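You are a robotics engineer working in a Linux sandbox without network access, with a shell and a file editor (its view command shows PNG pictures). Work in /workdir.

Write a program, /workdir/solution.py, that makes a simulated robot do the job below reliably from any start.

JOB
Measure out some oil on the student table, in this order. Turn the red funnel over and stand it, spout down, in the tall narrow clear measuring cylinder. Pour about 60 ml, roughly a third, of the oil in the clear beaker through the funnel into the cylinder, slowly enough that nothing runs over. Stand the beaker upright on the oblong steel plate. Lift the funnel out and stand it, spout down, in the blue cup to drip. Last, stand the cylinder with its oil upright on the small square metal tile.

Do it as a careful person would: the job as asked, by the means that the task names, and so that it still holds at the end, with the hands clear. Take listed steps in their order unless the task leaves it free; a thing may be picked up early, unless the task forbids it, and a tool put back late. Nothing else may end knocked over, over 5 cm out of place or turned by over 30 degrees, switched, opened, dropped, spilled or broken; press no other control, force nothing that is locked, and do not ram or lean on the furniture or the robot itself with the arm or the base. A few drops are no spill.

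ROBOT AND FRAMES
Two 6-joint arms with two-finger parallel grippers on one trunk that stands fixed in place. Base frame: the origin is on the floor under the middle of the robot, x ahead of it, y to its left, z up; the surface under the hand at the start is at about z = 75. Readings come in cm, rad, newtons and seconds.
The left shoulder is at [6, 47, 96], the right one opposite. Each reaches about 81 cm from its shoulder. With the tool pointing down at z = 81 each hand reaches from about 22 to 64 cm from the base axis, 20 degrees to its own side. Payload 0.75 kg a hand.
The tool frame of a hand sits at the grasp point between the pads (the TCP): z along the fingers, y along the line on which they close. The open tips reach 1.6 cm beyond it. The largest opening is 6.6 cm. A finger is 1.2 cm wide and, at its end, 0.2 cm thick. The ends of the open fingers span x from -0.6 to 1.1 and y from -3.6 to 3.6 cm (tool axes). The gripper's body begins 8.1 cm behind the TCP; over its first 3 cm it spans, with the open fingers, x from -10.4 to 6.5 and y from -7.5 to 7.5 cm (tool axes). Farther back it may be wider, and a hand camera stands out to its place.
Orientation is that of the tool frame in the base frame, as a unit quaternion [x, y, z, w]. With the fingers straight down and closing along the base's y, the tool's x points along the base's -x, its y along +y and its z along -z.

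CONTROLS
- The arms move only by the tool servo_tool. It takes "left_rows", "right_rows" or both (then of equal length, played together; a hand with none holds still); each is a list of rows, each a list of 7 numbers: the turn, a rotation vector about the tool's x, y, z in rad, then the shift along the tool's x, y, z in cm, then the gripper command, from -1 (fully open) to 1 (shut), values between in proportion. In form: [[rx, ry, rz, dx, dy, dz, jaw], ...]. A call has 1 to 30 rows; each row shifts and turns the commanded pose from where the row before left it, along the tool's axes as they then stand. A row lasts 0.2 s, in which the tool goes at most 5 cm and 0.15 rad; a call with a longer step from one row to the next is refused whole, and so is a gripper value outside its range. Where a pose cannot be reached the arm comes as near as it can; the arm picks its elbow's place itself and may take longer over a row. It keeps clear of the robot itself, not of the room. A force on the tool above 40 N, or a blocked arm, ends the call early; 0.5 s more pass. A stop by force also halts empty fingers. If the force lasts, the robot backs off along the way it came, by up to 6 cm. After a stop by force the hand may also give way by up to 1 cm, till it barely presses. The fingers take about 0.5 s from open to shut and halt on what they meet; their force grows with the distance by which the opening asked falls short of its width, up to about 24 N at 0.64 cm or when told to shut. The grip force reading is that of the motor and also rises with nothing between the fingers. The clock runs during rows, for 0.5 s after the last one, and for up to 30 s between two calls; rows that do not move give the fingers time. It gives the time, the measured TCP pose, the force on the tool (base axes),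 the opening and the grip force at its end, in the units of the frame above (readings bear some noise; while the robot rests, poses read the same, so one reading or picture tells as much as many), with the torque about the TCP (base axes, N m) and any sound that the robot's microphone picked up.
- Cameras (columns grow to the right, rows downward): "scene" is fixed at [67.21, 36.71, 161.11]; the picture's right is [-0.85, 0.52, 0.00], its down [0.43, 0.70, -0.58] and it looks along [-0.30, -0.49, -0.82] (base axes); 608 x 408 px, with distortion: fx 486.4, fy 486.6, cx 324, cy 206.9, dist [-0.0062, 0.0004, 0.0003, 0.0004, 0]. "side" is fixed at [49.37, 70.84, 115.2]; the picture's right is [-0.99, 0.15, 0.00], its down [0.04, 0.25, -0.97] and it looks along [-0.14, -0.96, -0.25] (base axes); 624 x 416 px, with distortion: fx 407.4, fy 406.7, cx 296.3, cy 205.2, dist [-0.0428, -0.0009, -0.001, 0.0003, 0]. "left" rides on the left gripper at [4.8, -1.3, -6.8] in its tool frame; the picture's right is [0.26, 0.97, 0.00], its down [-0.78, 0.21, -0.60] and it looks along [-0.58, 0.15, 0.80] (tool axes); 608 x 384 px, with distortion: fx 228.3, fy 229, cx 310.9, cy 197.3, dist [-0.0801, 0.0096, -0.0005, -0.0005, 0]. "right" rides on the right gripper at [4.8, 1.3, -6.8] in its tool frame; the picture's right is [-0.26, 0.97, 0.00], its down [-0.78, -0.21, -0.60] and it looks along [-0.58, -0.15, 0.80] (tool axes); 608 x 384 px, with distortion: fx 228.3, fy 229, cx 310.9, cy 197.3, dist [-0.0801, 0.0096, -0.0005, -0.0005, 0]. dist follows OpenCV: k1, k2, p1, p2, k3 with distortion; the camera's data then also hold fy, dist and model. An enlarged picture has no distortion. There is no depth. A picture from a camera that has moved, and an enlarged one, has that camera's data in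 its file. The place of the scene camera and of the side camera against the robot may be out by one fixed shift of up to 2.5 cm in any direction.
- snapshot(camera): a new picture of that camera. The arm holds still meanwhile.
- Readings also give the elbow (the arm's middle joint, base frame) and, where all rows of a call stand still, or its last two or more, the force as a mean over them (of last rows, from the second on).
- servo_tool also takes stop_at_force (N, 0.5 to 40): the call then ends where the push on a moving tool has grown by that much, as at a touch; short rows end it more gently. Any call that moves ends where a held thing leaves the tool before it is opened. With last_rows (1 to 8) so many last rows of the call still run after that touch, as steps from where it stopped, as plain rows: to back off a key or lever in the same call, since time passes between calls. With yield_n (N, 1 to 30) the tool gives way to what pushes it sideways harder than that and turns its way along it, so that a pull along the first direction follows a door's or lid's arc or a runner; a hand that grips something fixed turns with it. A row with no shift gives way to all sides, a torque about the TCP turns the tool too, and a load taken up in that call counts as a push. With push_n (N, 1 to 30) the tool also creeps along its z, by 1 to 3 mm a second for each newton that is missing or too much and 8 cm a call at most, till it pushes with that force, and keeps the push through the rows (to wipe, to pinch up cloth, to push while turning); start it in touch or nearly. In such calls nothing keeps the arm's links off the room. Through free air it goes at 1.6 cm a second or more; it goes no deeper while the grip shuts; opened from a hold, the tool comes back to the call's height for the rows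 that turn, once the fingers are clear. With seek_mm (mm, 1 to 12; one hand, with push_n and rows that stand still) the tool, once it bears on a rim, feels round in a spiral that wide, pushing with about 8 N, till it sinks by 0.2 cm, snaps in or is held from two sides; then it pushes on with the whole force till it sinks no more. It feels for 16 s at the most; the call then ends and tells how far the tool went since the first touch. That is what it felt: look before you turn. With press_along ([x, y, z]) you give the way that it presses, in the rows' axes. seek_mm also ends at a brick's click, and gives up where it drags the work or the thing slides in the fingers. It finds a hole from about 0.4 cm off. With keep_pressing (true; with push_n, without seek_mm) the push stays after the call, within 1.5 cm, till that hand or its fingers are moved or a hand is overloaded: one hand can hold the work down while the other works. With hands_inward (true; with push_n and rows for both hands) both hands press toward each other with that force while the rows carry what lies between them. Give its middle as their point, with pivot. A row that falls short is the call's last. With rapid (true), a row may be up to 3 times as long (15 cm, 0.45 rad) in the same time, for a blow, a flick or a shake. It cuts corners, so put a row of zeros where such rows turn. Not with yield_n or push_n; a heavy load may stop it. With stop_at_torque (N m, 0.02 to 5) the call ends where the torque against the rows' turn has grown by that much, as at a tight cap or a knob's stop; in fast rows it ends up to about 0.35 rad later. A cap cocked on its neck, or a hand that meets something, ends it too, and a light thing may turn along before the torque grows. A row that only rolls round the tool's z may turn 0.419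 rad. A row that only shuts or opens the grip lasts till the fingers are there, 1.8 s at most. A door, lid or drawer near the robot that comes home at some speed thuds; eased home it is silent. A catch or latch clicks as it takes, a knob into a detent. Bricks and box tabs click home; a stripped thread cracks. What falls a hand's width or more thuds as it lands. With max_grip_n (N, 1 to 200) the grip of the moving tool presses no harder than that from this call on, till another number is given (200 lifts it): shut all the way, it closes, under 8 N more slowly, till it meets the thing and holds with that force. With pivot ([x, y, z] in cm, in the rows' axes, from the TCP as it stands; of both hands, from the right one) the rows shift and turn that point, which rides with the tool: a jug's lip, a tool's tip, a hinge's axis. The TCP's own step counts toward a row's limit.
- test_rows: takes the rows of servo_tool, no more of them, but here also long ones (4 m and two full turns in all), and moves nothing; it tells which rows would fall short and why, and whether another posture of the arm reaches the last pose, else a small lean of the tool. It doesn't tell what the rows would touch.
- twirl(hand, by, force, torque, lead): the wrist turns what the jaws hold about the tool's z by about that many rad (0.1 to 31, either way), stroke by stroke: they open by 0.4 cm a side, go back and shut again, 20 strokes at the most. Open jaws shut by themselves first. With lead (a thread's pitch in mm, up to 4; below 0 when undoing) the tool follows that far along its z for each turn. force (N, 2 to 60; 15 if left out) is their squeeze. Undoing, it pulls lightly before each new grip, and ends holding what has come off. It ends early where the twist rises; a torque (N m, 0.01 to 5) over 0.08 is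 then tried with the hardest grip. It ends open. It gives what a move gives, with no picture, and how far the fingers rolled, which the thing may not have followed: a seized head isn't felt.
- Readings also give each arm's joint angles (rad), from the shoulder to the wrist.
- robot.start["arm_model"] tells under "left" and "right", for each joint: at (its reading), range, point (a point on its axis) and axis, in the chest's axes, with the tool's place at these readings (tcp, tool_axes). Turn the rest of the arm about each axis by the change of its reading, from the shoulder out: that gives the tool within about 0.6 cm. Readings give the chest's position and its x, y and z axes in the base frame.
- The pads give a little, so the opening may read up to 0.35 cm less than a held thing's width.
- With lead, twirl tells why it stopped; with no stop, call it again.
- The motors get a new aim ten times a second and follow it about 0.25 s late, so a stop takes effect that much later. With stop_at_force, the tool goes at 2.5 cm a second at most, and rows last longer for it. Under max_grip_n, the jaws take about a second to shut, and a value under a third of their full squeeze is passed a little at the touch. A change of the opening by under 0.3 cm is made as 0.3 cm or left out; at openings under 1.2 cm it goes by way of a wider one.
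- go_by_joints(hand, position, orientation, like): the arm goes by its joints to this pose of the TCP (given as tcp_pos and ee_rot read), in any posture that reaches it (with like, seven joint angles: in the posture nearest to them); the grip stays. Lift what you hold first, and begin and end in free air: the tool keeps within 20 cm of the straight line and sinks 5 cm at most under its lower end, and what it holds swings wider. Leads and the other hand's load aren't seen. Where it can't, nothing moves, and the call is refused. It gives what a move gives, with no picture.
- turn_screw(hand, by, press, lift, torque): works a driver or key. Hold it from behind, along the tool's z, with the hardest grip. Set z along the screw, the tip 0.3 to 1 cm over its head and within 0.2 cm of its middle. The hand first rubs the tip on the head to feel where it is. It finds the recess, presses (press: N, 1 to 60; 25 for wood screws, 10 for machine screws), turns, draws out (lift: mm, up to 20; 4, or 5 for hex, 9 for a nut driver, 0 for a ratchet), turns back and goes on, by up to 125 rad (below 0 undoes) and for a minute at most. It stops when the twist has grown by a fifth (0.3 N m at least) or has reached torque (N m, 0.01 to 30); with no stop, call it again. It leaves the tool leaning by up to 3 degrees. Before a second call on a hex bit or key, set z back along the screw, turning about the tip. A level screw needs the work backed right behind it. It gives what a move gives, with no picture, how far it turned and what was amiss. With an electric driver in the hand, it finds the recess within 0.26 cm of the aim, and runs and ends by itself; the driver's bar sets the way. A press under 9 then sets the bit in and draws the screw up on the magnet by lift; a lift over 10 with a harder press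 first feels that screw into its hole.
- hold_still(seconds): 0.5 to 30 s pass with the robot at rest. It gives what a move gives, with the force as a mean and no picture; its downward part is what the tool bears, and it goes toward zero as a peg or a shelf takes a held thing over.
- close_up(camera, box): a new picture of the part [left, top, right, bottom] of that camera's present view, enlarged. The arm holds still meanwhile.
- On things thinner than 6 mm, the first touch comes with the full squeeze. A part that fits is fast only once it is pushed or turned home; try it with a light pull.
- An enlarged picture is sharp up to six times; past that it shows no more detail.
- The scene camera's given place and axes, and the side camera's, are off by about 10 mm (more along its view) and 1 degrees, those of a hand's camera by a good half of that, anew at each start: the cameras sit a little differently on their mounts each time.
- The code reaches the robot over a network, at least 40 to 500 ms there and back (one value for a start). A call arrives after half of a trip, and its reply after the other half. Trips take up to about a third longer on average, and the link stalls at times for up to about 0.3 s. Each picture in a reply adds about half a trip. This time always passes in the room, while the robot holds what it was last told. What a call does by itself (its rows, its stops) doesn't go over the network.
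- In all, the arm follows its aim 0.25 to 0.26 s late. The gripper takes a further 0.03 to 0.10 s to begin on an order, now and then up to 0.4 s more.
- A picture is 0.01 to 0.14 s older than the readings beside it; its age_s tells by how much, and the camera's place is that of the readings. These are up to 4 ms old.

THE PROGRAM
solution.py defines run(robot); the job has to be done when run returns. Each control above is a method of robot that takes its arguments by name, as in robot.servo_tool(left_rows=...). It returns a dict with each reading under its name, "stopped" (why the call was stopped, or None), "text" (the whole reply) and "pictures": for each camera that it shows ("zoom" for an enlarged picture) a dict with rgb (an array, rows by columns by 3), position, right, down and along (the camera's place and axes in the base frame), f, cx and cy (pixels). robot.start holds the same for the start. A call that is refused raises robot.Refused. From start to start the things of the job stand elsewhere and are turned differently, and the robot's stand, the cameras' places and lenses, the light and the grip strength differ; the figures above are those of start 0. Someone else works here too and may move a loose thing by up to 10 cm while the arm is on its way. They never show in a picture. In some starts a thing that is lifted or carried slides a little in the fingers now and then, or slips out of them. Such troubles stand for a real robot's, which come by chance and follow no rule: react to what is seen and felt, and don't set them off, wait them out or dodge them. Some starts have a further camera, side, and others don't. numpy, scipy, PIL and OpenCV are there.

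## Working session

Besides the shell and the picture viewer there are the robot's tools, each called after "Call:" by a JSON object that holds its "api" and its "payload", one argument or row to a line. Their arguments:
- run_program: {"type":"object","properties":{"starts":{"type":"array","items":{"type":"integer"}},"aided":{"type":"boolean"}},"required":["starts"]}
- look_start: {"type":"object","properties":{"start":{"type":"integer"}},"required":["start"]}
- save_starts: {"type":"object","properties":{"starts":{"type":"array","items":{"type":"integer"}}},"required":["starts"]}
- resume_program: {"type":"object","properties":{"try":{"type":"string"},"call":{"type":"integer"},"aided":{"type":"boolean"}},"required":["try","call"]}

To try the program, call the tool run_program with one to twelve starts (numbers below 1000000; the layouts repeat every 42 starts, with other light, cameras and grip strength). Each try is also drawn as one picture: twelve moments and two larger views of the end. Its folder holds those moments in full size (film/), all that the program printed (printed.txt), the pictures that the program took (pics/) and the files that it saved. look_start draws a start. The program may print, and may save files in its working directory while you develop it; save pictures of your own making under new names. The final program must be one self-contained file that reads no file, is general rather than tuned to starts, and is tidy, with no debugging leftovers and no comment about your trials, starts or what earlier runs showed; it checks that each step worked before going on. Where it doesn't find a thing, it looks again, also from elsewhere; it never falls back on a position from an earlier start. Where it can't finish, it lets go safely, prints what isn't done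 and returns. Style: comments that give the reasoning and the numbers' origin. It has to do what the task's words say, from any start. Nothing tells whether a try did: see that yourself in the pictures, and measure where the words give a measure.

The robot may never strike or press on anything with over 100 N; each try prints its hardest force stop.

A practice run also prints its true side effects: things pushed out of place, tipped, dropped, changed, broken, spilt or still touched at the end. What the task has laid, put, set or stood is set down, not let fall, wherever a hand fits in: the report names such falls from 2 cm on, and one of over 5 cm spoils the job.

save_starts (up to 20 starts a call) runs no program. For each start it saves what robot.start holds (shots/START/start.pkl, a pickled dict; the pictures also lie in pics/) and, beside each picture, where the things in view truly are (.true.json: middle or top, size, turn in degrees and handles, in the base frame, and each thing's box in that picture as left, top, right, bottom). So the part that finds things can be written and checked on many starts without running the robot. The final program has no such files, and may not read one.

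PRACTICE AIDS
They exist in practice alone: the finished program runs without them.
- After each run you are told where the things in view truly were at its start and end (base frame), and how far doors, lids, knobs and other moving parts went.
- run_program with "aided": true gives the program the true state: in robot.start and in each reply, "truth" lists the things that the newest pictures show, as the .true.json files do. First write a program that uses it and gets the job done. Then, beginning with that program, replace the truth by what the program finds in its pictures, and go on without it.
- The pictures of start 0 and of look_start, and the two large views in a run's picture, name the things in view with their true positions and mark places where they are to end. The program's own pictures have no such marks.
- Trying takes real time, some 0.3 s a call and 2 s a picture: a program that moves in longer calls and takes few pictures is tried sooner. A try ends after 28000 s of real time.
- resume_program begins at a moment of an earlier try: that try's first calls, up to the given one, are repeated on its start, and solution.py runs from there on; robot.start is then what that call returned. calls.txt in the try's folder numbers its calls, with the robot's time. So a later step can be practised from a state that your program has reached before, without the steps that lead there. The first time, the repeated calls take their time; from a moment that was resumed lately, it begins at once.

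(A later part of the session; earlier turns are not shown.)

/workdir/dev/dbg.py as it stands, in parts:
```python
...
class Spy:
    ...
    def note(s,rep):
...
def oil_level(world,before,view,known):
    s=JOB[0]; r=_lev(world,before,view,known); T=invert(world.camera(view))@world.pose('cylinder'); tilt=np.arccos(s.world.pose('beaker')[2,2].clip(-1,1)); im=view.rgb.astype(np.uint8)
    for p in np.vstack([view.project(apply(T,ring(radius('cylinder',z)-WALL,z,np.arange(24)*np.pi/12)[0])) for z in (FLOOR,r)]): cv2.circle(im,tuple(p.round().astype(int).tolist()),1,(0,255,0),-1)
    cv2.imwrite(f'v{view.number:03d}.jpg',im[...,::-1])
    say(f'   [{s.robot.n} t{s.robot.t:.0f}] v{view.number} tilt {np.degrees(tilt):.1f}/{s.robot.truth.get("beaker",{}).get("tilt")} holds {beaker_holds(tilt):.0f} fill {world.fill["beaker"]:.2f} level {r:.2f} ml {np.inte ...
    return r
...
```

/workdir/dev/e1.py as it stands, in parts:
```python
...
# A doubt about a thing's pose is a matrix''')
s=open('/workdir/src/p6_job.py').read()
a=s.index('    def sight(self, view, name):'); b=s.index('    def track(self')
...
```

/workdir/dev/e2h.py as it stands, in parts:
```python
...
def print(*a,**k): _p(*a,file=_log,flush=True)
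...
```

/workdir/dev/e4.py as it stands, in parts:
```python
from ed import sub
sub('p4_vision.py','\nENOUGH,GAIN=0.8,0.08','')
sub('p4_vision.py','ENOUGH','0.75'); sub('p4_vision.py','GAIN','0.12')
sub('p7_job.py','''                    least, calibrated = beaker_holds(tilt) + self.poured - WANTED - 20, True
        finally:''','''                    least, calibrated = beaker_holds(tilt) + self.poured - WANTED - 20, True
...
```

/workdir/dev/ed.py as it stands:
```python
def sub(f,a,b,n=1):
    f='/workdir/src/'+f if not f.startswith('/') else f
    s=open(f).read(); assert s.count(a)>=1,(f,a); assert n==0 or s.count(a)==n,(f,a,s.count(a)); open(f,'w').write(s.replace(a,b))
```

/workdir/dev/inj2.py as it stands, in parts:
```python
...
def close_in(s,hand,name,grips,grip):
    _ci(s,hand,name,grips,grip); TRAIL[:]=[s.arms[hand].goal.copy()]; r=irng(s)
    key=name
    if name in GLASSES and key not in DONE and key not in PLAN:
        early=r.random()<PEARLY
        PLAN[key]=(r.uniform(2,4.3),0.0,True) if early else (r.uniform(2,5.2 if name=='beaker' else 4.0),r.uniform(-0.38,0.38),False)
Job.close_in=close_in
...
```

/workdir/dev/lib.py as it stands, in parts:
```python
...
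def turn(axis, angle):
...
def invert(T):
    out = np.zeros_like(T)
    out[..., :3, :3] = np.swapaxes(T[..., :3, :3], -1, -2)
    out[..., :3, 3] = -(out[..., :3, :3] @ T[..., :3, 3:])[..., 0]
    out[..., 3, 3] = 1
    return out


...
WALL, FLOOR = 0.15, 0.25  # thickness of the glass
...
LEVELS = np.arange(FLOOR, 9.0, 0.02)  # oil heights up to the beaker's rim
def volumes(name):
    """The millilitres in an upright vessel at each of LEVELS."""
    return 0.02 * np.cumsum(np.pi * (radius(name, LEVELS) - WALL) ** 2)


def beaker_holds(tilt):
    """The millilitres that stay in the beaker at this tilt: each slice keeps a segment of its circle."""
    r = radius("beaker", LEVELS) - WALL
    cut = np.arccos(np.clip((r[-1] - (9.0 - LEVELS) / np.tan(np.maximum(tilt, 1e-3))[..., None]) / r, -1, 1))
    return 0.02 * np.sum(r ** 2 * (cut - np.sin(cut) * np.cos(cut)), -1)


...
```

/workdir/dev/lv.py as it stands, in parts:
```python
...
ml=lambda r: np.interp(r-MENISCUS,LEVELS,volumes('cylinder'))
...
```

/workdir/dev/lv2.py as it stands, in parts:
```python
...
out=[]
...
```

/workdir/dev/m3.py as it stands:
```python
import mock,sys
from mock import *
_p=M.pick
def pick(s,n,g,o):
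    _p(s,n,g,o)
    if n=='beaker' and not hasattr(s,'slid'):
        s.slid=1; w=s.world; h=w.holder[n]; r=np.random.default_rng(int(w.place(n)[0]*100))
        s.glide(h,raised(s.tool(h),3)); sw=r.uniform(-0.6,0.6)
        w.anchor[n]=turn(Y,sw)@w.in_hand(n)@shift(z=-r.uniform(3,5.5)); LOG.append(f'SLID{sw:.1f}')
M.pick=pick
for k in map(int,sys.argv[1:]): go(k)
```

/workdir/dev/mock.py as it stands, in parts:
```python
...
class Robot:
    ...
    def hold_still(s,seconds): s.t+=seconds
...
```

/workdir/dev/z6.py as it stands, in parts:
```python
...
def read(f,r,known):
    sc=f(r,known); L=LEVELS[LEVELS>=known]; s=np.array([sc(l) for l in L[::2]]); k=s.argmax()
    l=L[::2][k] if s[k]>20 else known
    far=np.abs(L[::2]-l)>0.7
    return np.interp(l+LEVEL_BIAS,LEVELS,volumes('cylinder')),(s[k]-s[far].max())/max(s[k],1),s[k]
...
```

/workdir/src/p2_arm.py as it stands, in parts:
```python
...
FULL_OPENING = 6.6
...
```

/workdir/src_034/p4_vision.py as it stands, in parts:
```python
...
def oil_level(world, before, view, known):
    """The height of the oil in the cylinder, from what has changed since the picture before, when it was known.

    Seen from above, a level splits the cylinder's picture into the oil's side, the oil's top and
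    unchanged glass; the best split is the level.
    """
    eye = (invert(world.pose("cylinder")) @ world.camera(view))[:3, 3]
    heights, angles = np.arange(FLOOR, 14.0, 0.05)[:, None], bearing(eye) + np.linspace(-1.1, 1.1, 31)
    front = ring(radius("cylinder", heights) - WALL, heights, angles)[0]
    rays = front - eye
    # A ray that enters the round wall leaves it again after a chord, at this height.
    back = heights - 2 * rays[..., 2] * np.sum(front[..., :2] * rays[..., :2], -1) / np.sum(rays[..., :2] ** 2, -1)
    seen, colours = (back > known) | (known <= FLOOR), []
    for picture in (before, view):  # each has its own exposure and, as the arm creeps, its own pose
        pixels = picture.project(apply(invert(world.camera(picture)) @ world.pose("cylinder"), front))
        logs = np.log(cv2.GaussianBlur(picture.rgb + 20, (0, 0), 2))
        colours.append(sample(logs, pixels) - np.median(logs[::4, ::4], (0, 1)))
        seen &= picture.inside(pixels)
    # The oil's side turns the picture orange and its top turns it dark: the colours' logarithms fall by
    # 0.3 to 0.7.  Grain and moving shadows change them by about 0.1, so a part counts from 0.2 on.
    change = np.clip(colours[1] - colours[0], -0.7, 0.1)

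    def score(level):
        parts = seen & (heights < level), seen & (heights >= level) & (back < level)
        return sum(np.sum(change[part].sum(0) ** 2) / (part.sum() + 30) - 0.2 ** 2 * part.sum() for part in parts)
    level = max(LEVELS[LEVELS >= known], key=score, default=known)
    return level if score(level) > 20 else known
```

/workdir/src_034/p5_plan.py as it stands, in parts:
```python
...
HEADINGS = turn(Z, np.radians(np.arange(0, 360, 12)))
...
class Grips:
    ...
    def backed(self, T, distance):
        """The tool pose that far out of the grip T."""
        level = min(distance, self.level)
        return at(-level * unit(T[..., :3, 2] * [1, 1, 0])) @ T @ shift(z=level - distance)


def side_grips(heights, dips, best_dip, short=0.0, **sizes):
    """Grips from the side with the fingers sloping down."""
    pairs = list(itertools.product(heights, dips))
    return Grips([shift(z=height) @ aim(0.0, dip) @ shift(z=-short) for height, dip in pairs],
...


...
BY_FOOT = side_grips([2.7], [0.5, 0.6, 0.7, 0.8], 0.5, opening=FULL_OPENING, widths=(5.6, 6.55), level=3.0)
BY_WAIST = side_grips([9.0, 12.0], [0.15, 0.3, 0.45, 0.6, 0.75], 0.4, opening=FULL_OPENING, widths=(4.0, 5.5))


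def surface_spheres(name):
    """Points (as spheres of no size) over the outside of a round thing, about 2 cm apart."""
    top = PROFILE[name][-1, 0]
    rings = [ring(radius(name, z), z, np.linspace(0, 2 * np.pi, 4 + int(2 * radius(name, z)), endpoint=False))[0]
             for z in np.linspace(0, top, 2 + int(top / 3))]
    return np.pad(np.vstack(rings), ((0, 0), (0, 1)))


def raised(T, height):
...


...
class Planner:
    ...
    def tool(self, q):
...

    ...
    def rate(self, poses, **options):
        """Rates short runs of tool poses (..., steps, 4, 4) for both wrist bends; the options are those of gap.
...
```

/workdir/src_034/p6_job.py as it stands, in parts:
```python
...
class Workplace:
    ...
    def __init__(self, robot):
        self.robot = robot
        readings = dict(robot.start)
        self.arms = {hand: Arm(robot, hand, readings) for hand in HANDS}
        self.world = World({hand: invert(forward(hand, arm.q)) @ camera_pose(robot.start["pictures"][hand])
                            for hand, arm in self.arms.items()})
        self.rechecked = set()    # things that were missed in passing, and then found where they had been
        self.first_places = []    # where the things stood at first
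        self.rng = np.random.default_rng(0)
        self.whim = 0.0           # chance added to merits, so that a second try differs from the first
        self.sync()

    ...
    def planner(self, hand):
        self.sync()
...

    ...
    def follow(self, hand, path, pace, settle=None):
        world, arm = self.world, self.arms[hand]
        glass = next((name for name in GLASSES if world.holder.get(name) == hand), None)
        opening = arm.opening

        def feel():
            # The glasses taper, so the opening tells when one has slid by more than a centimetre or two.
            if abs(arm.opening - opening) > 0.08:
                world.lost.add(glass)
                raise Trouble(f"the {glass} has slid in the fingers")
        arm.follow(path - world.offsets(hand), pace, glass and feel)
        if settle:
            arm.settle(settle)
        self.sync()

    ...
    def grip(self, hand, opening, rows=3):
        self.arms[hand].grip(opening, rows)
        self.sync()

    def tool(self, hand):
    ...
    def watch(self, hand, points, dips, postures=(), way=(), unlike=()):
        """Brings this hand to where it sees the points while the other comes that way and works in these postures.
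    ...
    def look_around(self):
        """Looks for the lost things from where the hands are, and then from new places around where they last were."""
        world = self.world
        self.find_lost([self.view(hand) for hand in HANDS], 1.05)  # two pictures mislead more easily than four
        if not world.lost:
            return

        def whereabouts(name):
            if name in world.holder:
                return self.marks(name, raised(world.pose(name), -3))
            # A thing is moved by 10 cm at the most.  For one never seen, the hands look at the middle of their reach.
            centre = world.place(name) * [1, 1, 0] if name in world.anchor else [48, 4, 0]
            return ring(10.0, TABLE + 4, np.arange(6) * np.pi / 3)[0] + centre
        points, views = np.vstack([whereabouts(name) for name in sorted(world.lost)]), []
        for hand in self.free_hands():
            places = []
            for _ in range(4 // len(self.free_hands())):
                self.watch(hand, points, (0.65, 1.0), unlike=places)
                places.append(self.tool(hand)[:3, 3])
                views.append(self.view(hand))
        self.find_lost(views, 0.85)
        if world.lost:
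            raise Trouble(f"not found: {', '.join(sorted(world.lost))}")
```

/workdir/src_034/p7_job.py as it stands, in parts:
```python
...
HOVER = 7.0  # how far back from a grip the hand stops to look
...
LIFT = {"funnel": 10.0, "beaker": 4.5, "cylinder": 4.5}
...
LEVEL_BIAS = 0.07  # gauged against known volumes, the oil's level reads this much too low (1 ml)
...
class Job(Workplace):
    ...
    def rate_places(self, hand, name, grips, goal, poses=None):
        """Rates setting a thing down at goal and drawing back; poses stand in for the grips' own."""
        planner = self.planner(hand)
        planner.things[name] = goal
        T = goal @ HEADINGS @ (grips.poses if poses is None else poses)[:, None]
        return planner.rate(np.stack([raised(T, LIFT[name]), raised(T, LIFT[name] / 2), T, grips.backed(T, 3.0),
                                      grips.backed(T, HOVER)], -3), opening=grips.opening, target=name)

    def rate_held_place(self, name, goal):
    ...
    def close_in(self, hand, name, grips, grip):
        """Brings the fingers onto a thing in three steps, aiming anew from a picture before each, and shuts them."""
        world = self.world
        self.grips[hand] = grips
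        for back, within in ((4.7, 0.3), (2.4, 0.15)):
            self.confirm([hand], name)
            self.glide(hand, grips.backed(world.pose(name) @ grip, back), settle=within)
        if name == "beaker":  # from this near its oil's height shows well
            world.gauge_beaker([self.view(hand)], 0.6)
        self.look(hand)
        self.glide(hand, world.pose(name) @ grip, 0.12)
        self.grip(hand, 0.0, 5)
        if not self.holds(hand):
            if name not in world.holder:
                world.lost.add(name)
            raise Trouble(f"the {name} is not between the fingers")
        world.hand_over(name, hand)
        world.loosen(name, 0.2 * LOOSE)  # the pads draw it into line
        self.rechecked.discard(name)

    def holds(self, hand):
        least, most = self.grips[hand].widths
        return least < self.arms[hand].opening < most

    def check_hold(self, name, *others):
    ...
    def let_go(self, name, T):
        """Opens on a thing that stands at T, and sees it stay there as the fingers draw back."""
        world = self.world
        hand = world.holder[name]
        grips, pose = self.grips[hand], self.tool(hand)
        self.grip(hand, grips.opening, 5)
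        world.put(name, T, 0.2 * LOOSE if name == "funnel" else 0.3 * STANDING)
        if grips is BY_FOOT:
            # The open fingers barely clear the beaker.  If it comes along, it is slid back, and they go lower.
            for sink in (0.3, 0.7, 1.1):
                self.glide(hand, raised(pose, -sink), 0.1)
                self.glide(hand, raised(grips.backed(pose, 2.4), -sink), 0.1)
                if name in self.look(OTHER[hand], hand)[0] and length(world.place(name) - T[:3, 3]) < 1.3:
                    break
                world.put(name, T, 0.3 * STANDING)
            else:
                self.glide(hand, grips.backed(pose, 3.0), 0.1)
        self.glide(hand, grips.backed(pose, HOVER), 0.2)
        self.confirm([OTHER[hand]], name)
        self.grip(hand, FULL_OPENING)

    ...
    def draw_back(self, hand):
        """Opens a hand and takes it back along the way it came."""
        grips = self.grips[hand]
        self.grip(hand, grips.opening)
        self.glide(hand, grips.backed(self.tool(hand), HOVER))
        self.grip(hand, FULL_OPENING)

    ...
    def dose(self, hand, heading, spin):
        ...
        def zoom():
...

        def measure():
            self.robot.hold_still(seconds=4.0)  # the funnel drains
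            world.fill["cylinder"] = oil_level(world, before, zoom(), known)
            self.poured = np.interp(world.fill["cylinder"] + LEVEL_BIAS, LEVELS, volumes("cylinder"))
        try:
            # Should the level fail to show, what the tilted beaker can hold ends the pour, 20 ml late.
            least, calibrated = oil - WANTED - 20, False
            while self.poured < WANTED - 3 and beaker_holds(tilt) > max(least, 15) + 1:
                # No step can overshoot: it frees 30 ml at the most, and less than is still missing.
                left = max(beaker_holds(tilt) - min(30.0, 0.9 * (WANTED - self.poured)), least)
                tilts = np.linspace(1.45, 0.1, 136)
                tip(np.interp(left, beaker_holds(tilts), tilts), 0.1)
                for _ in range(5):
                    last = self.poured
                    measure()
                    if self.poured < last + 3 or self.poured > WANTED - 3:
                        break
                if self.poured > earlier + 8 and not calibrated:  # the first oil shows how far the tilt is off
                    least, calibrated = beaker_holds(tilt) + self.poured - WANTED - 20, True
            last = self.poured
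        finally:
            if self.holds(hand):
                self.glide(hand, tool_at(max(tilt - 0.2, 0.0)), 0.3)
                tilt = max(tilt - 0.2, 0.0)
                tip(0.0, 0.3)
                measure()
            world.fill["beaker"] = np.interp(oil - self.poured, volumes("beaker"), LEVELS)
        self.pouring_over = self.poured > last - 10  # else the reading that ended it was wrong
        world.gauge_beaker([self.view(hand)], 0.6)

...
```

View /workdir/dev/s1.png

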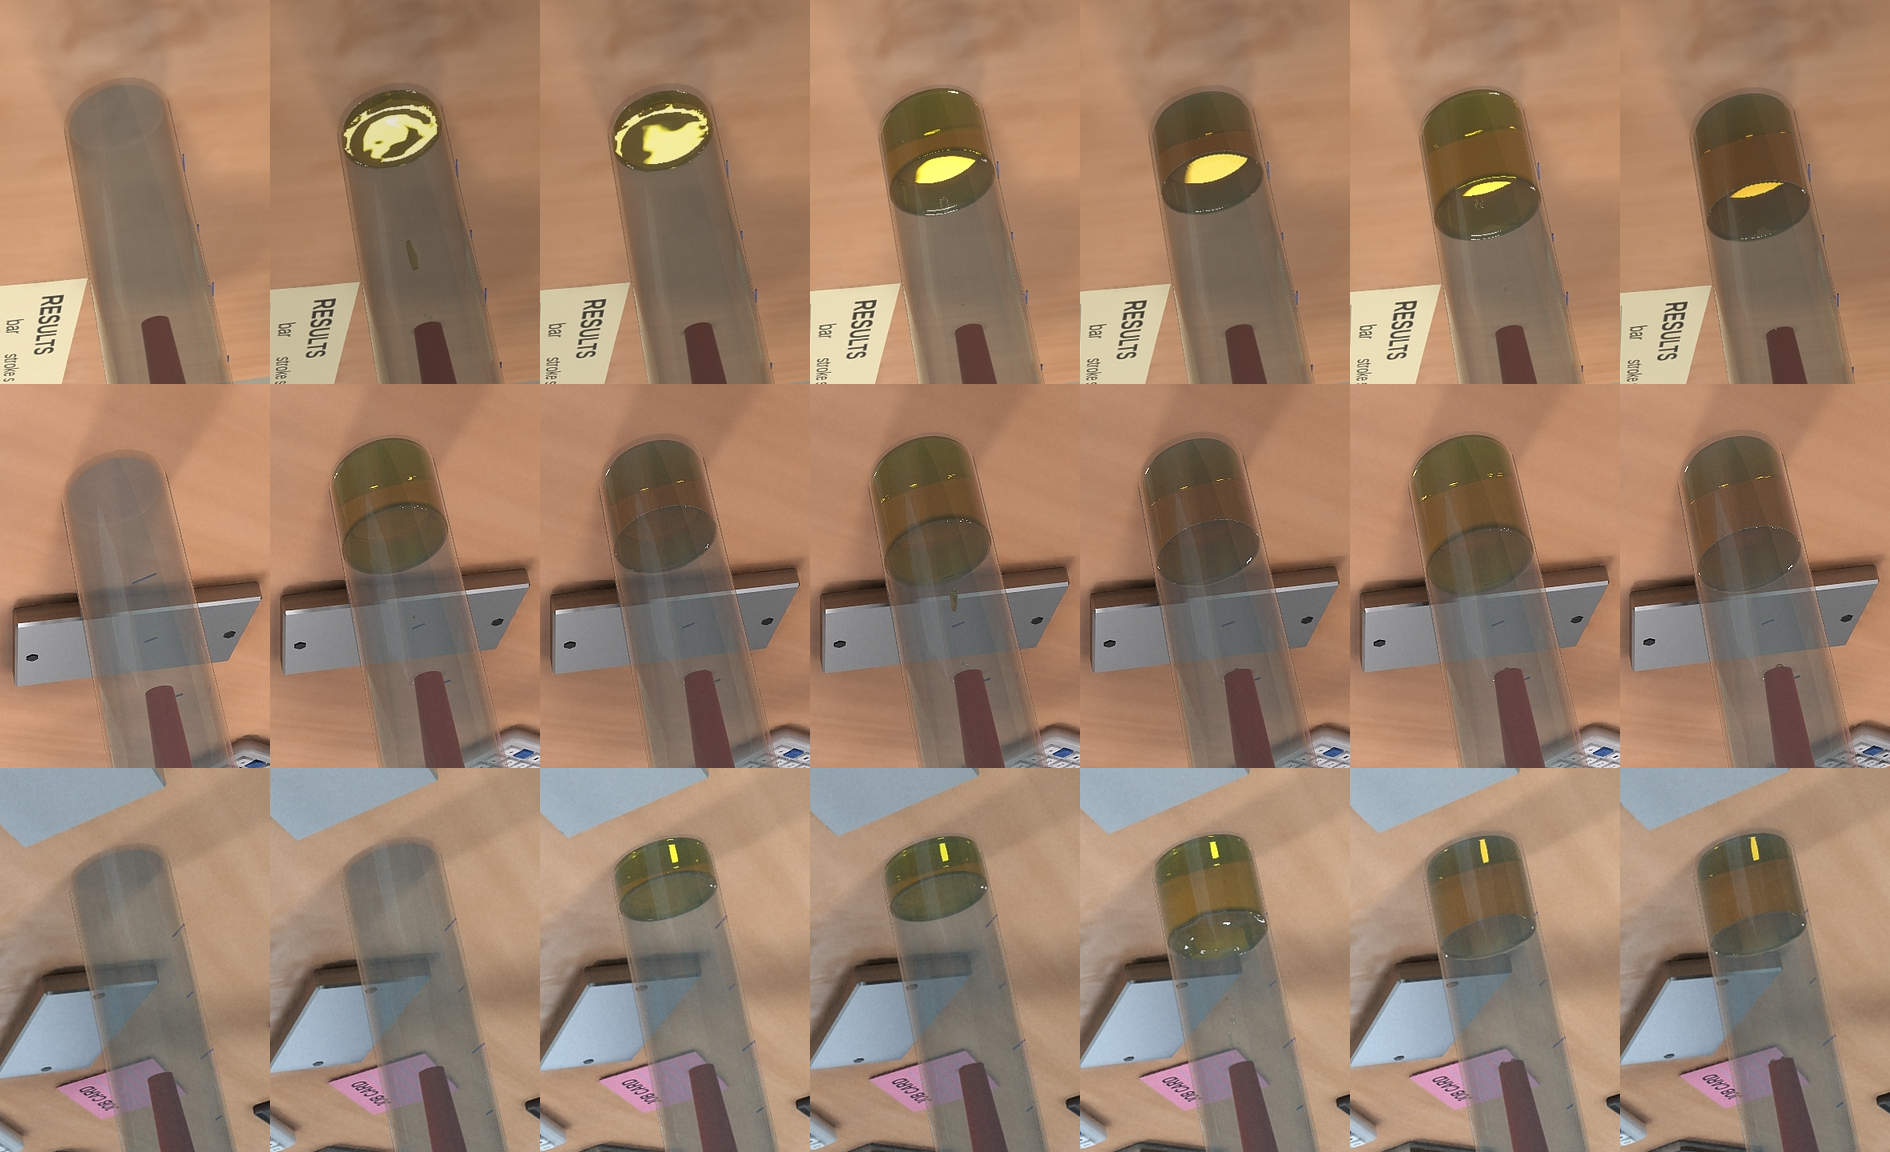

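```bash
cd /workdir/dev; cat > z7.py <<'E'
from z6 import *
def gl(th,val,dil=0):
  def f(r,known):
    seen=r['seen']&((r['back']>known)|(known<=FLOOR)); back=r['back']
    d=r['cols'][1]-r['cols'][0]
    g=d[...,1]>th
    if dil: g=cv2.dilate(g.astype(np.uint8),np.ones((dil,3)))>0
    change=np.clip(d,-0.7,0.1)
    if val is None: seen=seen&~g
    else: change[g]=val
    def score(level):
        parts = seen & (heights < level), seen & (heights >= level) & (back < level)
        return sum(np.sum(change[part].sum(0) ** 2) / (part.sum() + 30) - 0.2 ** 2 * part.sum() for part in parts)
    return score
  return f
V=dict(old=old,ex1=gl(0.1,None),ex2=gl(0.2,None,5),d2=gl(0.2,-0.4),d3=gl(0.3,-0.4,5))
for d in C:
    R={n:np.array([read(f,r,d['known']) for r in d['reads']]) for n,f in V.items()}
    A=np.array([R[n][:,0] for n in V]); spread=np.ptp(A,axis=0).max()
    if spread>2:
        print(d['run'],[round(float(beaker_holds(np.radians(r['tilt'])))) for r in d['reads']])
        for n in V: print('      ',n,R[n][:,0].round(0),R[n][:,1].round(2))
E
timeout 570 python3 z7.py
```

```text
023_start333 [174, 144, 144, 115, 115, 99, 242]
       old [ 1.  1.  1. 47. 46. 65. 65.] [16.23 13.54  0.42  0.11  0.15  0.08  0.09]
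       ex1 [ 1.  9. 12. 46. 45. 65. 65.] [16.23  0.5   0.36  0.08  0.11  0.07  0.09]
       ex2 [ 1. 10. 12. 46. 45. 65. 65.] [16.23  0.51  0.38  0.08  0.11  0.07  0.09]
       d2 [ 1.  6. 12. 46. 45. 65. 65.] [16.23  0.17  0.23  0.09  0.11  0.07  0.09]
       d3 [ 1.  9. 10. 46. 45. 65. 65.] [16.23  0.23  0.21  0.08  0.1   0.07  0.09]
038_start605 [174, 143, 114, 114, 114, 90, 90, 242]
       old [ 1.  1. 28. 34. 34. 56. 58. 36.] [16.45 15.53  0.14  0.21  0.2   0.05  0.08  0.04]
       ex1 [ 1.  1. 28. 34. 34. 55. 57. 57.] [16.45 15.53  0.14  0.18  0.21  0.12  0.09  0.06]
       ex2 [ 1.  1. 28. 34. 34. 55. 57. 57.] [16.45 15.53  0.13  0.18  0.2   0.12  0.09  0.06]
       d2 [ 1.  1. 28. 34. 34. 55. 57. 57.] [16.45 15.53  0.14  0.18  0.2   0.13  0.11  0.09]
       d3 [ 1.  1. 28. 34. 34. 55. 57. 57.] [16.45 15.53  0.14  0.18  0.2   0.14  0.14  0.1 ]
```

```bash
cd /workdir; grep -h WIDTHS runs/03[148]_*/log.txt | cut -c1-200; grep -h "shut" runs/03[148]_*/log.txt | awk '{print $4}' | sort -n | tr '\n' ' '
```

```text
WIDTHS cylinder 27:4.87 44:6.57 289:4.77 308:6.57
WIDTHS beaker 121:6.23 129:6.2 222:6.6
WIDTHS beaker 95:6.24 162:6.59
WIDTHS cylinder 225:4.72 242:6.59
WIDTHS beaker 93:6.32 114:6.26 153:6.22 167:6.6
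WIDTHS cylinder 236:4.9 257:6.6
WIDTHS cylinder 29:4.78 47:6.6 262:4.66 302:6.6
WIDTHS beaker 129:6.29 156:6.27 196:6.6
WIDTHS cylinder 29:4.87 50:6.57 280:4.74 299:6.6
WIDTHS beaker 136:6.26 151:6.23 209:6.6
WIDTHS beaker 91:6.27 131:6.24 173:6.6
WIDTHS cylinder 236:4.8 257:6.6
WIDTHS cylinder 29:4.88 51:6.59 278:4.84 300:6.59
WIDTHS beaker 137:6.32 207:6.59
WIDTHS beaker 107:6.24 145:6.21 182:6.59
WIDTHS cylinder 247:4.7 267:6.59
WIDTHS beaker 92:6.22 97:6.24 102:6.22 107:6.24 119:6.26 170:6.59
WIDTHS cylinder 238:4.86 261:6.58
WIDTHS beaker 85:6.3 157:6.61
WIDTHS cylinder 221:4.79 241:4.76 242:6.58
WIDTHS beaker 92:6.23 101:6.59 104:6.48 112:6.44 137:6.59 163:6.23 244:6.59
WIDTHS cylinder 332:4.72 340:6.59 342:4.79 368:6.55
WIDTHS beaker 90:6.24 98:6.6 100:6.44 130:6.6 154:6.24 229:6.6
WIDTHS cylinder 298:4.84 308:6.6 311:4.88 330:6.56
WIDTHS cylinder 29:4.75 32:6.6 34:4.77 44:4.65 65:6.55
WIDTHS beaker 146:6.24 153:6.6 156:6.46 157:6.55
WIDTHS beaker 95:6.21 103:6.59 106:6.42 143:6.59 169:6.23 204:6.21 247:6.59
WIDTHS cylinder 306:4.77 315:6.59 318:4.79 321:4.77 336:6.57
WIDTHS cylinder 29:4.86 32:6.56 34:4.96 59:6.56
WIDTHS beaker 140:6.26 144:6.6 146:6.5 168:6.6
WIDTHS beaker 91:6.23 99:6.59 101:6.41 131:6.59 154:6.26 186:6.23 226:6.59 250:6.23 307:6.19 308:6.23 310:6.19 330:6.59
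WIDTHS cylinder 395:4.79 398:6.59 400:4.9 422:6.59
0.21 0.22 0.23 0.24 0.24 0.24 0.25 0.25 0.25 0.26 0.27 0.27 0.28 0.28 0.29 0.31 0.31 0.32 0.37 0.4 0.42 0.42 0.44 0.45 0.47 0.5 0.51 0.51 0.53 0.56 0.58 1.41 1.55 1.56 1.57 1.58 1.58 1.58 1.59 1.59 1.6 1.61 1.61 1.62 1.63 1.64 1.67 4.66 4.7 4.72 4.74 4.74 4.75 4.77 4.77 4.78 4.79 4.79 4.8 4.84 4.84 4.86 4.86 4.87 4.87 4.88 4.9 6.21 6.22 6.23 6.23 6.23 6.23 6.23 6.23 6.24 6.24 6.24 6.24 6.24 6.26 6.26 6.26 6.27 6.29 6.3 6.32 6.32 
```

```bash
cd /workdir; for k in 600 601 603 605; do echo == $k; awk '/INJECT slip cylinder/{p=1} p' runs/038_start$k/log.txt | cut -c1-170 | grep -v "^   v" | head -32; done
```

```text
== 600
   INJECT slip cylinder 2.9 -0.09 False
   injected, opening 4.79
  [344] go l [ 0.68  0.6   1.85  0.04 -0.57 -0.07] tcp [54. 10. 88.] miss 0.79
   err  cyl [ 0.5  -0.4   0.02] tilt 5/5 z76.1
   err  fun [ 0.36 -0.48  0.01] cyl [ 0.5  -0.4   0.02] tilt 5/5 z76.1 bea [ 0.62 -0.45 -0.01] pla [ 0.68 -0.47 -0.04] cup [ 0.49 -0.5  -0.  ] til [ 0.4  -0.35  0.07]
[346] TROUBLE the cylinder has moved ['next_step', 'move', 'set_down', 'go_near', 'confirm']
[346 t678] recover
   err  cyl [ 0.47 -0.46  0.06] tilt 4/6 z75.9
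[349 t680] set_down cylinder tile
  [350] go r [ 0.64  0.53  1.05  0.43  1.42 -1.22] tcp [ 44.  -9. 100.] miss 0.44
   err  cyl [ 0.45 -0.45 -0.03] tilt 5/6 z75.9
  [355] go l [ 0.92  0.34  2.26  0.13 -0.79 -0.13] tcp [39.  8. 91.] miss 0.81
   err  cyl [ 0.38 -0.37  0.07] tilt 1/2 z79.6
   err  cyl [ 0.39 -0.32  0.15] tilt 0/1 z77.4
[367 t703] let_go cylinder
[372 t715] stand_clear
  [374] go l [ 0.57 -0.49  2.01  0.07  1.   -0.19] tcp [ 33.  28. 111.] miss 0.43
  [376] go r [ 0.55 -0.49  2.    0.15  1.01 -0.17] tcp [ 33. -28. 111.] miss 0.32
WIDTHS beaker 92:6.23 101:6.59 104:6.48 112:6.44 137:6.59 163:6.23 244:6.59
WIDTHS cylinder 332:4.72 340:6.59 342:4.79 368:6.55
real 1420 cpu 46 MB 237
== 601
   INJECT slip cylinder 2.3 -0.38 False
   injected, opening 4.88
  [318] go l [ 0.5   0.16  2.48 -1.32 -1.08  0.53] tcp [25. 15. 92.] miss 0.46
   err  cyl [ 0.32 -0.54  0.22] tilt 19/22 z77.9
   err  cyl [ 0.28 -0.21  0.29] tilt 2/3 z76.8
[329 t606] let_go cylinder
[334 t620] stand_clear
  [336] go l [ 0.55 -0.49  1.98  0.15  1.06 -0.14] tcp [ 33.  28. 111.] miss 0.45
  [337] go r [ 0.56 -0.48  2.    0.12  0.99 -0.15] tcp [ 34. -28. 111.] miss 0.21
WIDTHS beaker 90:6.24 98:6.6 100:6.44 130:6.6 154:6.24 229:6.6
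WIDTHS cylinder 298:4.84 308:6.6 311:4.88 330:6.56
real 1211 cpu 41 MB 235
== 603
   INJECT slip cylinder 3.4 -0.35 False
   injected, opening 4.79
  [323] go r [ 0.82  0.52  1.98 -0.05 -0.64 -0.01] tcp [45. -5. 89.] miss 0.27
   err  cyl [0.02 0.22 0.03] tilt 20/20 z76.2
   err  cyl [-0.13  0.19 -0.02] tilt 0/1 z77.1
[335 t710] let_go cylinder
[340 t722] stand_clear
  [341] go l [ 0.56 -0.48  1.97  0.15  0.99 -0.22] tcp [ 33.  28. 112.] miss 0.94
  [343] go r [ 0.56 -0.49  2.    0.07  1.   -0.19] tcp [ 33. -28. 111.] miss 0.44
WIDTHS beaker 95:6.21 103:6.59 106:6.42 143:6.59 169:6.23 204:6.21 247:6.59
WIDTHS cylinder 306:4.77 315:6.59 318:4.79 321:4.77 336:6.57
real 1401 cpu 46 MB 234
== 605
   INJECT slip cylinder 3.6 0.0 True
   injected, opening 4.9
   err  fun [ 0.77  0.1  -0.03] cyl [ 0.66  0.32 -0.4 ] tilt 0/0 z75.3 bea [ 0.62  0.41 -0.  ] pla [ 0.55  0.37 -0.02] cup [0.7  0.18 0.02] til [0.49 0.21 0.05]
[401] TROUBLE the cylinder has slid in the fingers ['next_step', 'move', 'pick', 'glide', 'follow', 'follow', 'follow', 'chk', 'feel']
[401 t727] recover
[402 t728] look_around
   locate cylinder [44.11  8.37 75.09]
   err  fun [ 0.73  0.14 -0.03] cyl [ 0.81  0.6  -0.41] tilt 1/0 z75.4 bea [ 0.63  0.43 -0.  ] pla [ 0.57  0.39 -0.01] cup [0.72 0.13 0.01] til [0.46 0.23 0.05]
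   err  cyl [ 0.92  0.81 -0.52] tilt 1/0 z75.5
[406 t728] set_down cylinder tile
  [407] go r [ 1.41  0.32  1.38 -0.22  1.13  0.64] tcp [ 19.   3. 100.] miss 0.36
  [408] go l [ 0.45  0.73  1.3   1.17  1.47 -2.01] tcp [43.  9. 92.] miss 0.39
   err  cyl [ 0.76  0.52 -0.34] tilt 1/0 z76.0
  [414] go l [ 0.45  0.31  1.84  1.07  1.54 -2.19] tcp [30. 16. 97.] miss 0.21
   err  cyl [ 0.85  0.76 -0.32] tilt 1/1 z80.8
   err  cyl [ 0.89  0.81 -0.38] tilt 0/1 z77.7
[421 t749] let_go cylinder
[425 t757] stand_clear
  [426] go l [ 0.55 -0.49  2.    0.14  1.03 -0.14] tcp [ 33.  28. 111.] miss 0.21
  [427] go r [ 0.56 -0.49  2.    0.13  1.02 -0.23] tcp [ 33. -28. 111.] miss 0.46
WIDTHS beaker 91:6.23 99:6.59 101:6.41 131:6.59 154:6.26 186:6.23 226:6.59 250:6.23 307:6.19 308:6.23 310:6.19 330:6.59
WIDTHS cylinder 395:4.79 398:6.59 400:4.9 422:6.59
real 1571 cpu 50 MB 246
```

```bash
cd /workdir; cat > /tmp/e2.py <<'E'
import sys; sys.path.insert(0,'/workdir/dev')
from ed import sub
sub('p4_vision.py','''    change = np.clip(colours[1] - colours[0], -0.7, 0.1)
''','''    change = np.clip(colours[1] - colours[0], -0.7, 0.1)
    seen &= change[..., 1] < 0.1  # where the lamps glare on the oil, nothing can be told
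''')
sub('p5_plan.py','''BY_WAIST = side_grips([9.0, 12.0], [0.15, 0.3, 0.45, 0.6, 0.75], 0.4, opening=FULL_OPENING, widths=(4.0, 5.5))
''','''BY_WAIST = side_grips([9.0, 12.0], [0.15, 0.3, 0.45, 0.6, 0.75], 0.4, opening=FULL_OPENING, widths=(4.0, 5.5))


def release_pose(grips, grip):
    """Where the open fingers draw back from.  If the beaker has slid in them, they first go down to its foot again."""
    if grips is not BY_FOOT:
        return grip
    dip = np.arcsin(-grip[..., 2, 2])
    return raised(grip, np.minimum(2.7 - grip[..., 2, 3], 0)) @ turn(Y, np.clip(dip, 0.5, 0.8) - dip)
''')
f='p6_job.py'
sub(f,'''        self.rechecked = set()    #''','''        self.felt = {}            # each hand's opening when it last shut, or last carried a glass
        self.rechecked = set()    #''')
sub(f,'''        opening = arm.opening

        def feel():
            # The glasses taper, so the opening tells when one has slid by more than a centimetre or two.
            if abs(arm.opening - opening) > 0.08:
''','''
        def feel():
            # The glasses taper, so the opening tells when one has slid by more than a centimetre or two.
            last, self.felt[hand] = self.felt[hand], arm.opening
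            if abs(arm.opening - last) > 0.08:
''')
sub(f,'''        self.arms[hand].grip(opening, rows)
''','''        self.arms[hand].grip(opening, rows)
        self.felt[hand] = self.arms[hand].opening
''')
sub(f,"self.watch(hand, points, (0.65, 1.0), unlike=places)","self.watch(hand, points, (0.5, 1.0), unlike=places)")
f='p7_job.py'
sub(f,'''        T = goal @ HEADINGS @ (grips.poses if poses is None else poses)[:, None]
        return planner.rate(np.stack([raised(T, LIFT[name]), raised(T, LIFT[name] / 2), T, grips.backed(T, 3.0),
                                      grips.backed(T, HOVER)], -3), opening=grips.opening, target=name)
''','''        poses = (grips.poses if poses is None else poses)[:, None]
        T, free = goal @ HEADINGS @ poses, goal @ HEADINGS @ release_pose(grips, poses)
        return planner.rate(np.stack([raised(T, LIFT[name]), raised(T, LIFT[name] / 2), T, grips.backed(free, 3.0),
                                      grips.backed(free, HOVER)], -3), opening=grips.opening, target=name)
''')
sub(f,'''        if not self.holds(hand):
            if name not in world.holder:
''','''        if not grips.widths[0] < self.arms[hand].opening < grips.widths[1]:
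            if name not in world.holder:
''')
sub(f,'''        least, most = self.grips[hand].widths
        return least < self.arms[hand].opening < most
''','''        """Whether the shut fingers have anything between them; the funnel's wall reads 0.2 cm or more."""
        return self.arms[hand].opening > 0.1
''')
sub(f,'''        grips, pose = self.grips[hand], self.tool(hand)
        self.grip(hand, grips.opening, 5)
''','''        grips = self.grips[hand]
        pose = T @ release_pose(grips, invert(T) @ self.tool(hand))
        self.grip(hand, grips.opening, 5)
''')
sub(f,'''            last = self.poured
        finally:
            if self.holds(hand):
''','''        finally:
            last, let_out = self.poured, oil - beaker_holds(tilt)
            if self.holds(hand):
''')
sub(f,'''                measure()
            world.fill["beaker"] = np.interp(oil - self.poured, volumes("beaker"), LEVELS)
''','''                measure()
            # One reading can be wrong, so the last two are held against what the tilt must have let out.
            self.poured = np.median([last, self.poured, let_out])
            world.fill["cylinder"] = np.interp(self.poured, volumes("cylinder"), LEVELS) - LEVEL_BIAS
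            world.fill["beaker"] = np.interp(oil - self.poured, volumes("beaker"), LEVELS)
''')
E
python3 /tmp/e2.py; grep -h "shut" runs/0*/log.txt | awk '{print $4}' | sort -n | head -30 | tr '\n' ' '; grep -n "def dose" -A62 src/p7_job.py
```

```text
0.21 0.22 0.22 0.23 0.23 0.24 0.24 0.24 0.24 0.24 0.24 0.24 0.24 0.25 0.25 0.25 0.25 0.25 0.25 0.25 0.25 0.25 0.26 0.26 0.26 0.26 0.27 0.27 0.27 0.27 310:    def dose(self, hand, heading, spin):
311-        """Tips the beaker step by step, while the other hand reads the oil's level in enlarged pictures."""
312-        world, other, tilt = self.world, OTHER[hand], 0.0
313-
314-        def tool_at(tilts):
315-            return self.pour_poses(world.place("funnel"), heading, tilts) @ spin @ invert(world.in_hand("beaker"))
316-
317-        def tip(goal, pace):
318-            nonlocal tilt
319-            path = self.planner(hand).along(tool_at(np.linspace(tilt, goal, 2 + int(abs(goal - tilt) / 0.02))[1:]))
320-            tilt = goal
321-            self.follow(hand, path, pace)
322-        view, foot = self.view(other), self.marks("cylinder")[:4]
323-        corners = view.project(apply(invert(world.camera(view)), np.vstack([foot - 2 * UP, foot + 11 * UP])))
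324-        box = np.append(np.maximum(corners.min(0) - 8, 0), np.minimum(corners.max(0) + 8, view.rgb.shape[1::-1]))
325-
326-        def zoom():
327-            return self.view(other, self.robot.close_up(camera=other, box=box.astype(int).tolist())["pictures"]["zoom"])
328-        self.glide(hand, tool_at(0.0), settle=0.3)
329-        tip(0.4, 0.3)  # even a beaker 0.85 full holds its oil up to here
330-        before, known, earlier = zoom(), max(world.fill["cylinder"], FLOOR), self.poured
331-        world.sight([before], "cylinder")
332-        oil = np.interp(world.fill["beaker"], LEVELS, volumes("beaker")) + earlier
333-
334-        def measure():
335-            self.robot.hold_still(seconds=4.0)  # the funnel drains
336-            world.fill["cylinder"] = oil_level(world, before, zoom(), known)
337-            self.poured = np.interp(world.fill["cylinder"] + LEVEL_BIAS, LEVELS, volumes("cylinder"))
338-        try:
339-            # Should the level fail to show, what the tilted beaker can hold ends the pour, 20 ml late.
340-            least, calibrated = oil - WANTED - 20, False
341-            while self.poured < WANTED - 3 and beaker_holds(tilt) > max(least, 15) + 1:
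342-                # No step can overshoot: it frees 30 ml at the most, and less than is still missing.
343-                left = max(beaker_holds(tilt) - min(30.0, 0.9 * (WANTED - self.poured)), least)
344-                tilts = np.linspace(1.45, 0.1, 136)
345-                tip(np.interp(left, beaker_holds(tilts), tilts), 0.1)
346-                for _ in range(5):
347-                    last = self.poured
348-                    measure()
349-                    if self.poured < last + 3 or self.poured > WANTED - 3:
350-                        break
351-                if self.poured > earlier + 8 and not calibrated:  # the first oil shows how far the tilt is off
352-                    least, calibrated = beaker_holds(tilt) + self.poured - WANTED - 20, True
353-        finally:
354-            last, let_out = self.poured, oil - beaker_holds(tilt)
355-            if self.holds(hand):
356-                self.glide(hand, tool_at(max(tilt - 0.2, 0.0)), 0.3)
357-                tilt = max(tilt - 0.2, 0.0)
358-                tip(0.0, 0.3)
359-                measure()
360-            # One reading can be wrong, so the last two are held against what the tilt must have let out.
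361-            self.poured = np.median([last, self.poured, let_out])
362-            world.fill["cylinder"] = np.interp(self.poured, volumes("cylinder"), LEVELS) - LEVEL_BIAS
363-            world.fill["beaker"] = np.interp(oil - self.poured, volumes("beaker"), LEVELS)
364-        self.pouring_over = self.poured > last - 10  # else the reading that ended it was wrong
365-        world.gauge_beaker([self.view(hand)], 0.6)
366-
367-    # -- the whole --
368-
369-    def rests(self, name, support):
370-        """Whether the thing was last seen standing on the slab or in the vessel."""
371-        world = self.world
372-        if {name, support} & (world.lost | set(world.holder)):
```

```bash
cd /workdir; cat > /tmp/e3.py <<'E'
import sys; sys.path.insert(0,'/workdir/dev')
from ed import sub
f='p7_job.py'
sub(f,'''        def measure():
            self.robot.hold_still(seconds=4.0)  # the funnel drains
            world.fill["cylinder"] = oil_level(world, before, zoom(), known)
            self.poured = np.interp(world.fill["cylinder"] + LEVEL_BIAS, LEVELS, volumes("cylinder"))
''','''        def note(poured):
            self.poured = poured
            world.fill["cylinder"] = np.interp(poured, volumes("cylinder"), LEVELS) - LEVEL_BIAS
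            world.fill["beaker"] = np.interp(oil - poured, volumes("beaker"), LEVELS)

        def measure():
            self.robot.hold_still(seconds=4.0)  # the funnel drains
            note(np.interp(oil_level(world, before, zoom(), known) + LEVEL_BIAS, LEVELS, volumes("cylinder")))
''')
sub(f,'''            # One reading can be wrong, so the last two are held against what the tilt must have let out.
            self.poured = np.median([last, self.poured, let_out])
            world.fill["cylinder"] = np.interp(self.poured, volumes("cylinder"), LEVELS) - LEVEL_BIAS
            world.fill["beaker"] = np.interp(oil - self.poured, volumes("beaker"), LEVELS)
        self.pouring_over = self.poured > last - 10  # else the reading that ended it was wrong
''','''        # One reading can be wrong, so the last two are held against what the tilt must have let out.
        note(np.median([last, self.poured, let_out]))
        self.pouring_over = self.poured > last - 10  # else the reading that ended it was the wrong one
''')
sub(f,'''        """Whether the shut fingers have anything between them; the funnel's wall reads 0.2 cm or more."""
        return self.arms[hand].opening > 0.1
''','''        """Whether the fingers are shut on something; even the funnel's wall reads 0.2 cm."""
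        return self.arms[hand].jaw > 0.99 and self.arms[hand].opening > 0.1
''')
E
python3 /tmp/e3.py; sed -i 's/r.uniform(2,4.3),0.0,True/r.uniform(3.5,4.4),0.0,True/; s/r.uniform(2,5.2 if/r.uniform(3.5 if name=="beaker" else 2,5.6 if/' dev/inj2.py; bash dev/build.sh dbg.py inj2.py; cd dev; timeout 570 python3 m3.py $(seq 0 41) > /tmp/m.txt; bash mm.sh /tmp/m.txt | grep -c "ml.  |"; bash mm.sh /tmp/m.txt | grep "TROUBLE\|Not done" | cut -c1-420
```

```text
39
7  0 ml. Not done: pour the oil; stand the beaker on the plate; stand the funnel in the cup; stand the cylinder on the tile. |fun pick-1 R pass_-1 set_d-1 |bea pick-12 L SLID0.6 TROUBLE no place to put the beaker down @['pour', 'put_away'] TROUBLE no place to put the beaker down @['pour', 'put_away'] TROUBLE no place to put the beaker down @['pour', 'put_away'] TROUBLE no place to put the beaker down @['put_away'] TR
26  0 ml. Not done: pour the oil; stand the beaker on the plate; stand the funnel in the cup; stand the cylinder on the tile. |fun pick-1 R pass_-2 set_d-1 |bea pick-11 L SLID0.6 TROUBLE no place to put the beaker down @['pour', 'put_away'] TROUBLE no place to put the beaker down @['pour', 'put_away'] TROUBLE no place to put the beaker down @['pour', 'put_away'] TROUBLE no place to put the beaker down @['put_away'] T
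29  0 ml. Not done: pour the oil; stand the beaker on the plate; stand the funnel in the cup; stand the cylinder on the tile. |fun pick-1 R pass_-2 set_d-1 |bea pick-14 L SLID0.5 TROUBLE no place to put the beaker down @['pour', 'put_away'] TROUBLE no place to put the beaker down @['pour', 'put_away'] TROUBLE no place to put the beaker down @['pour', 'put_away'] TROUBLE no place to put the beaker down @['put_away'] T
```

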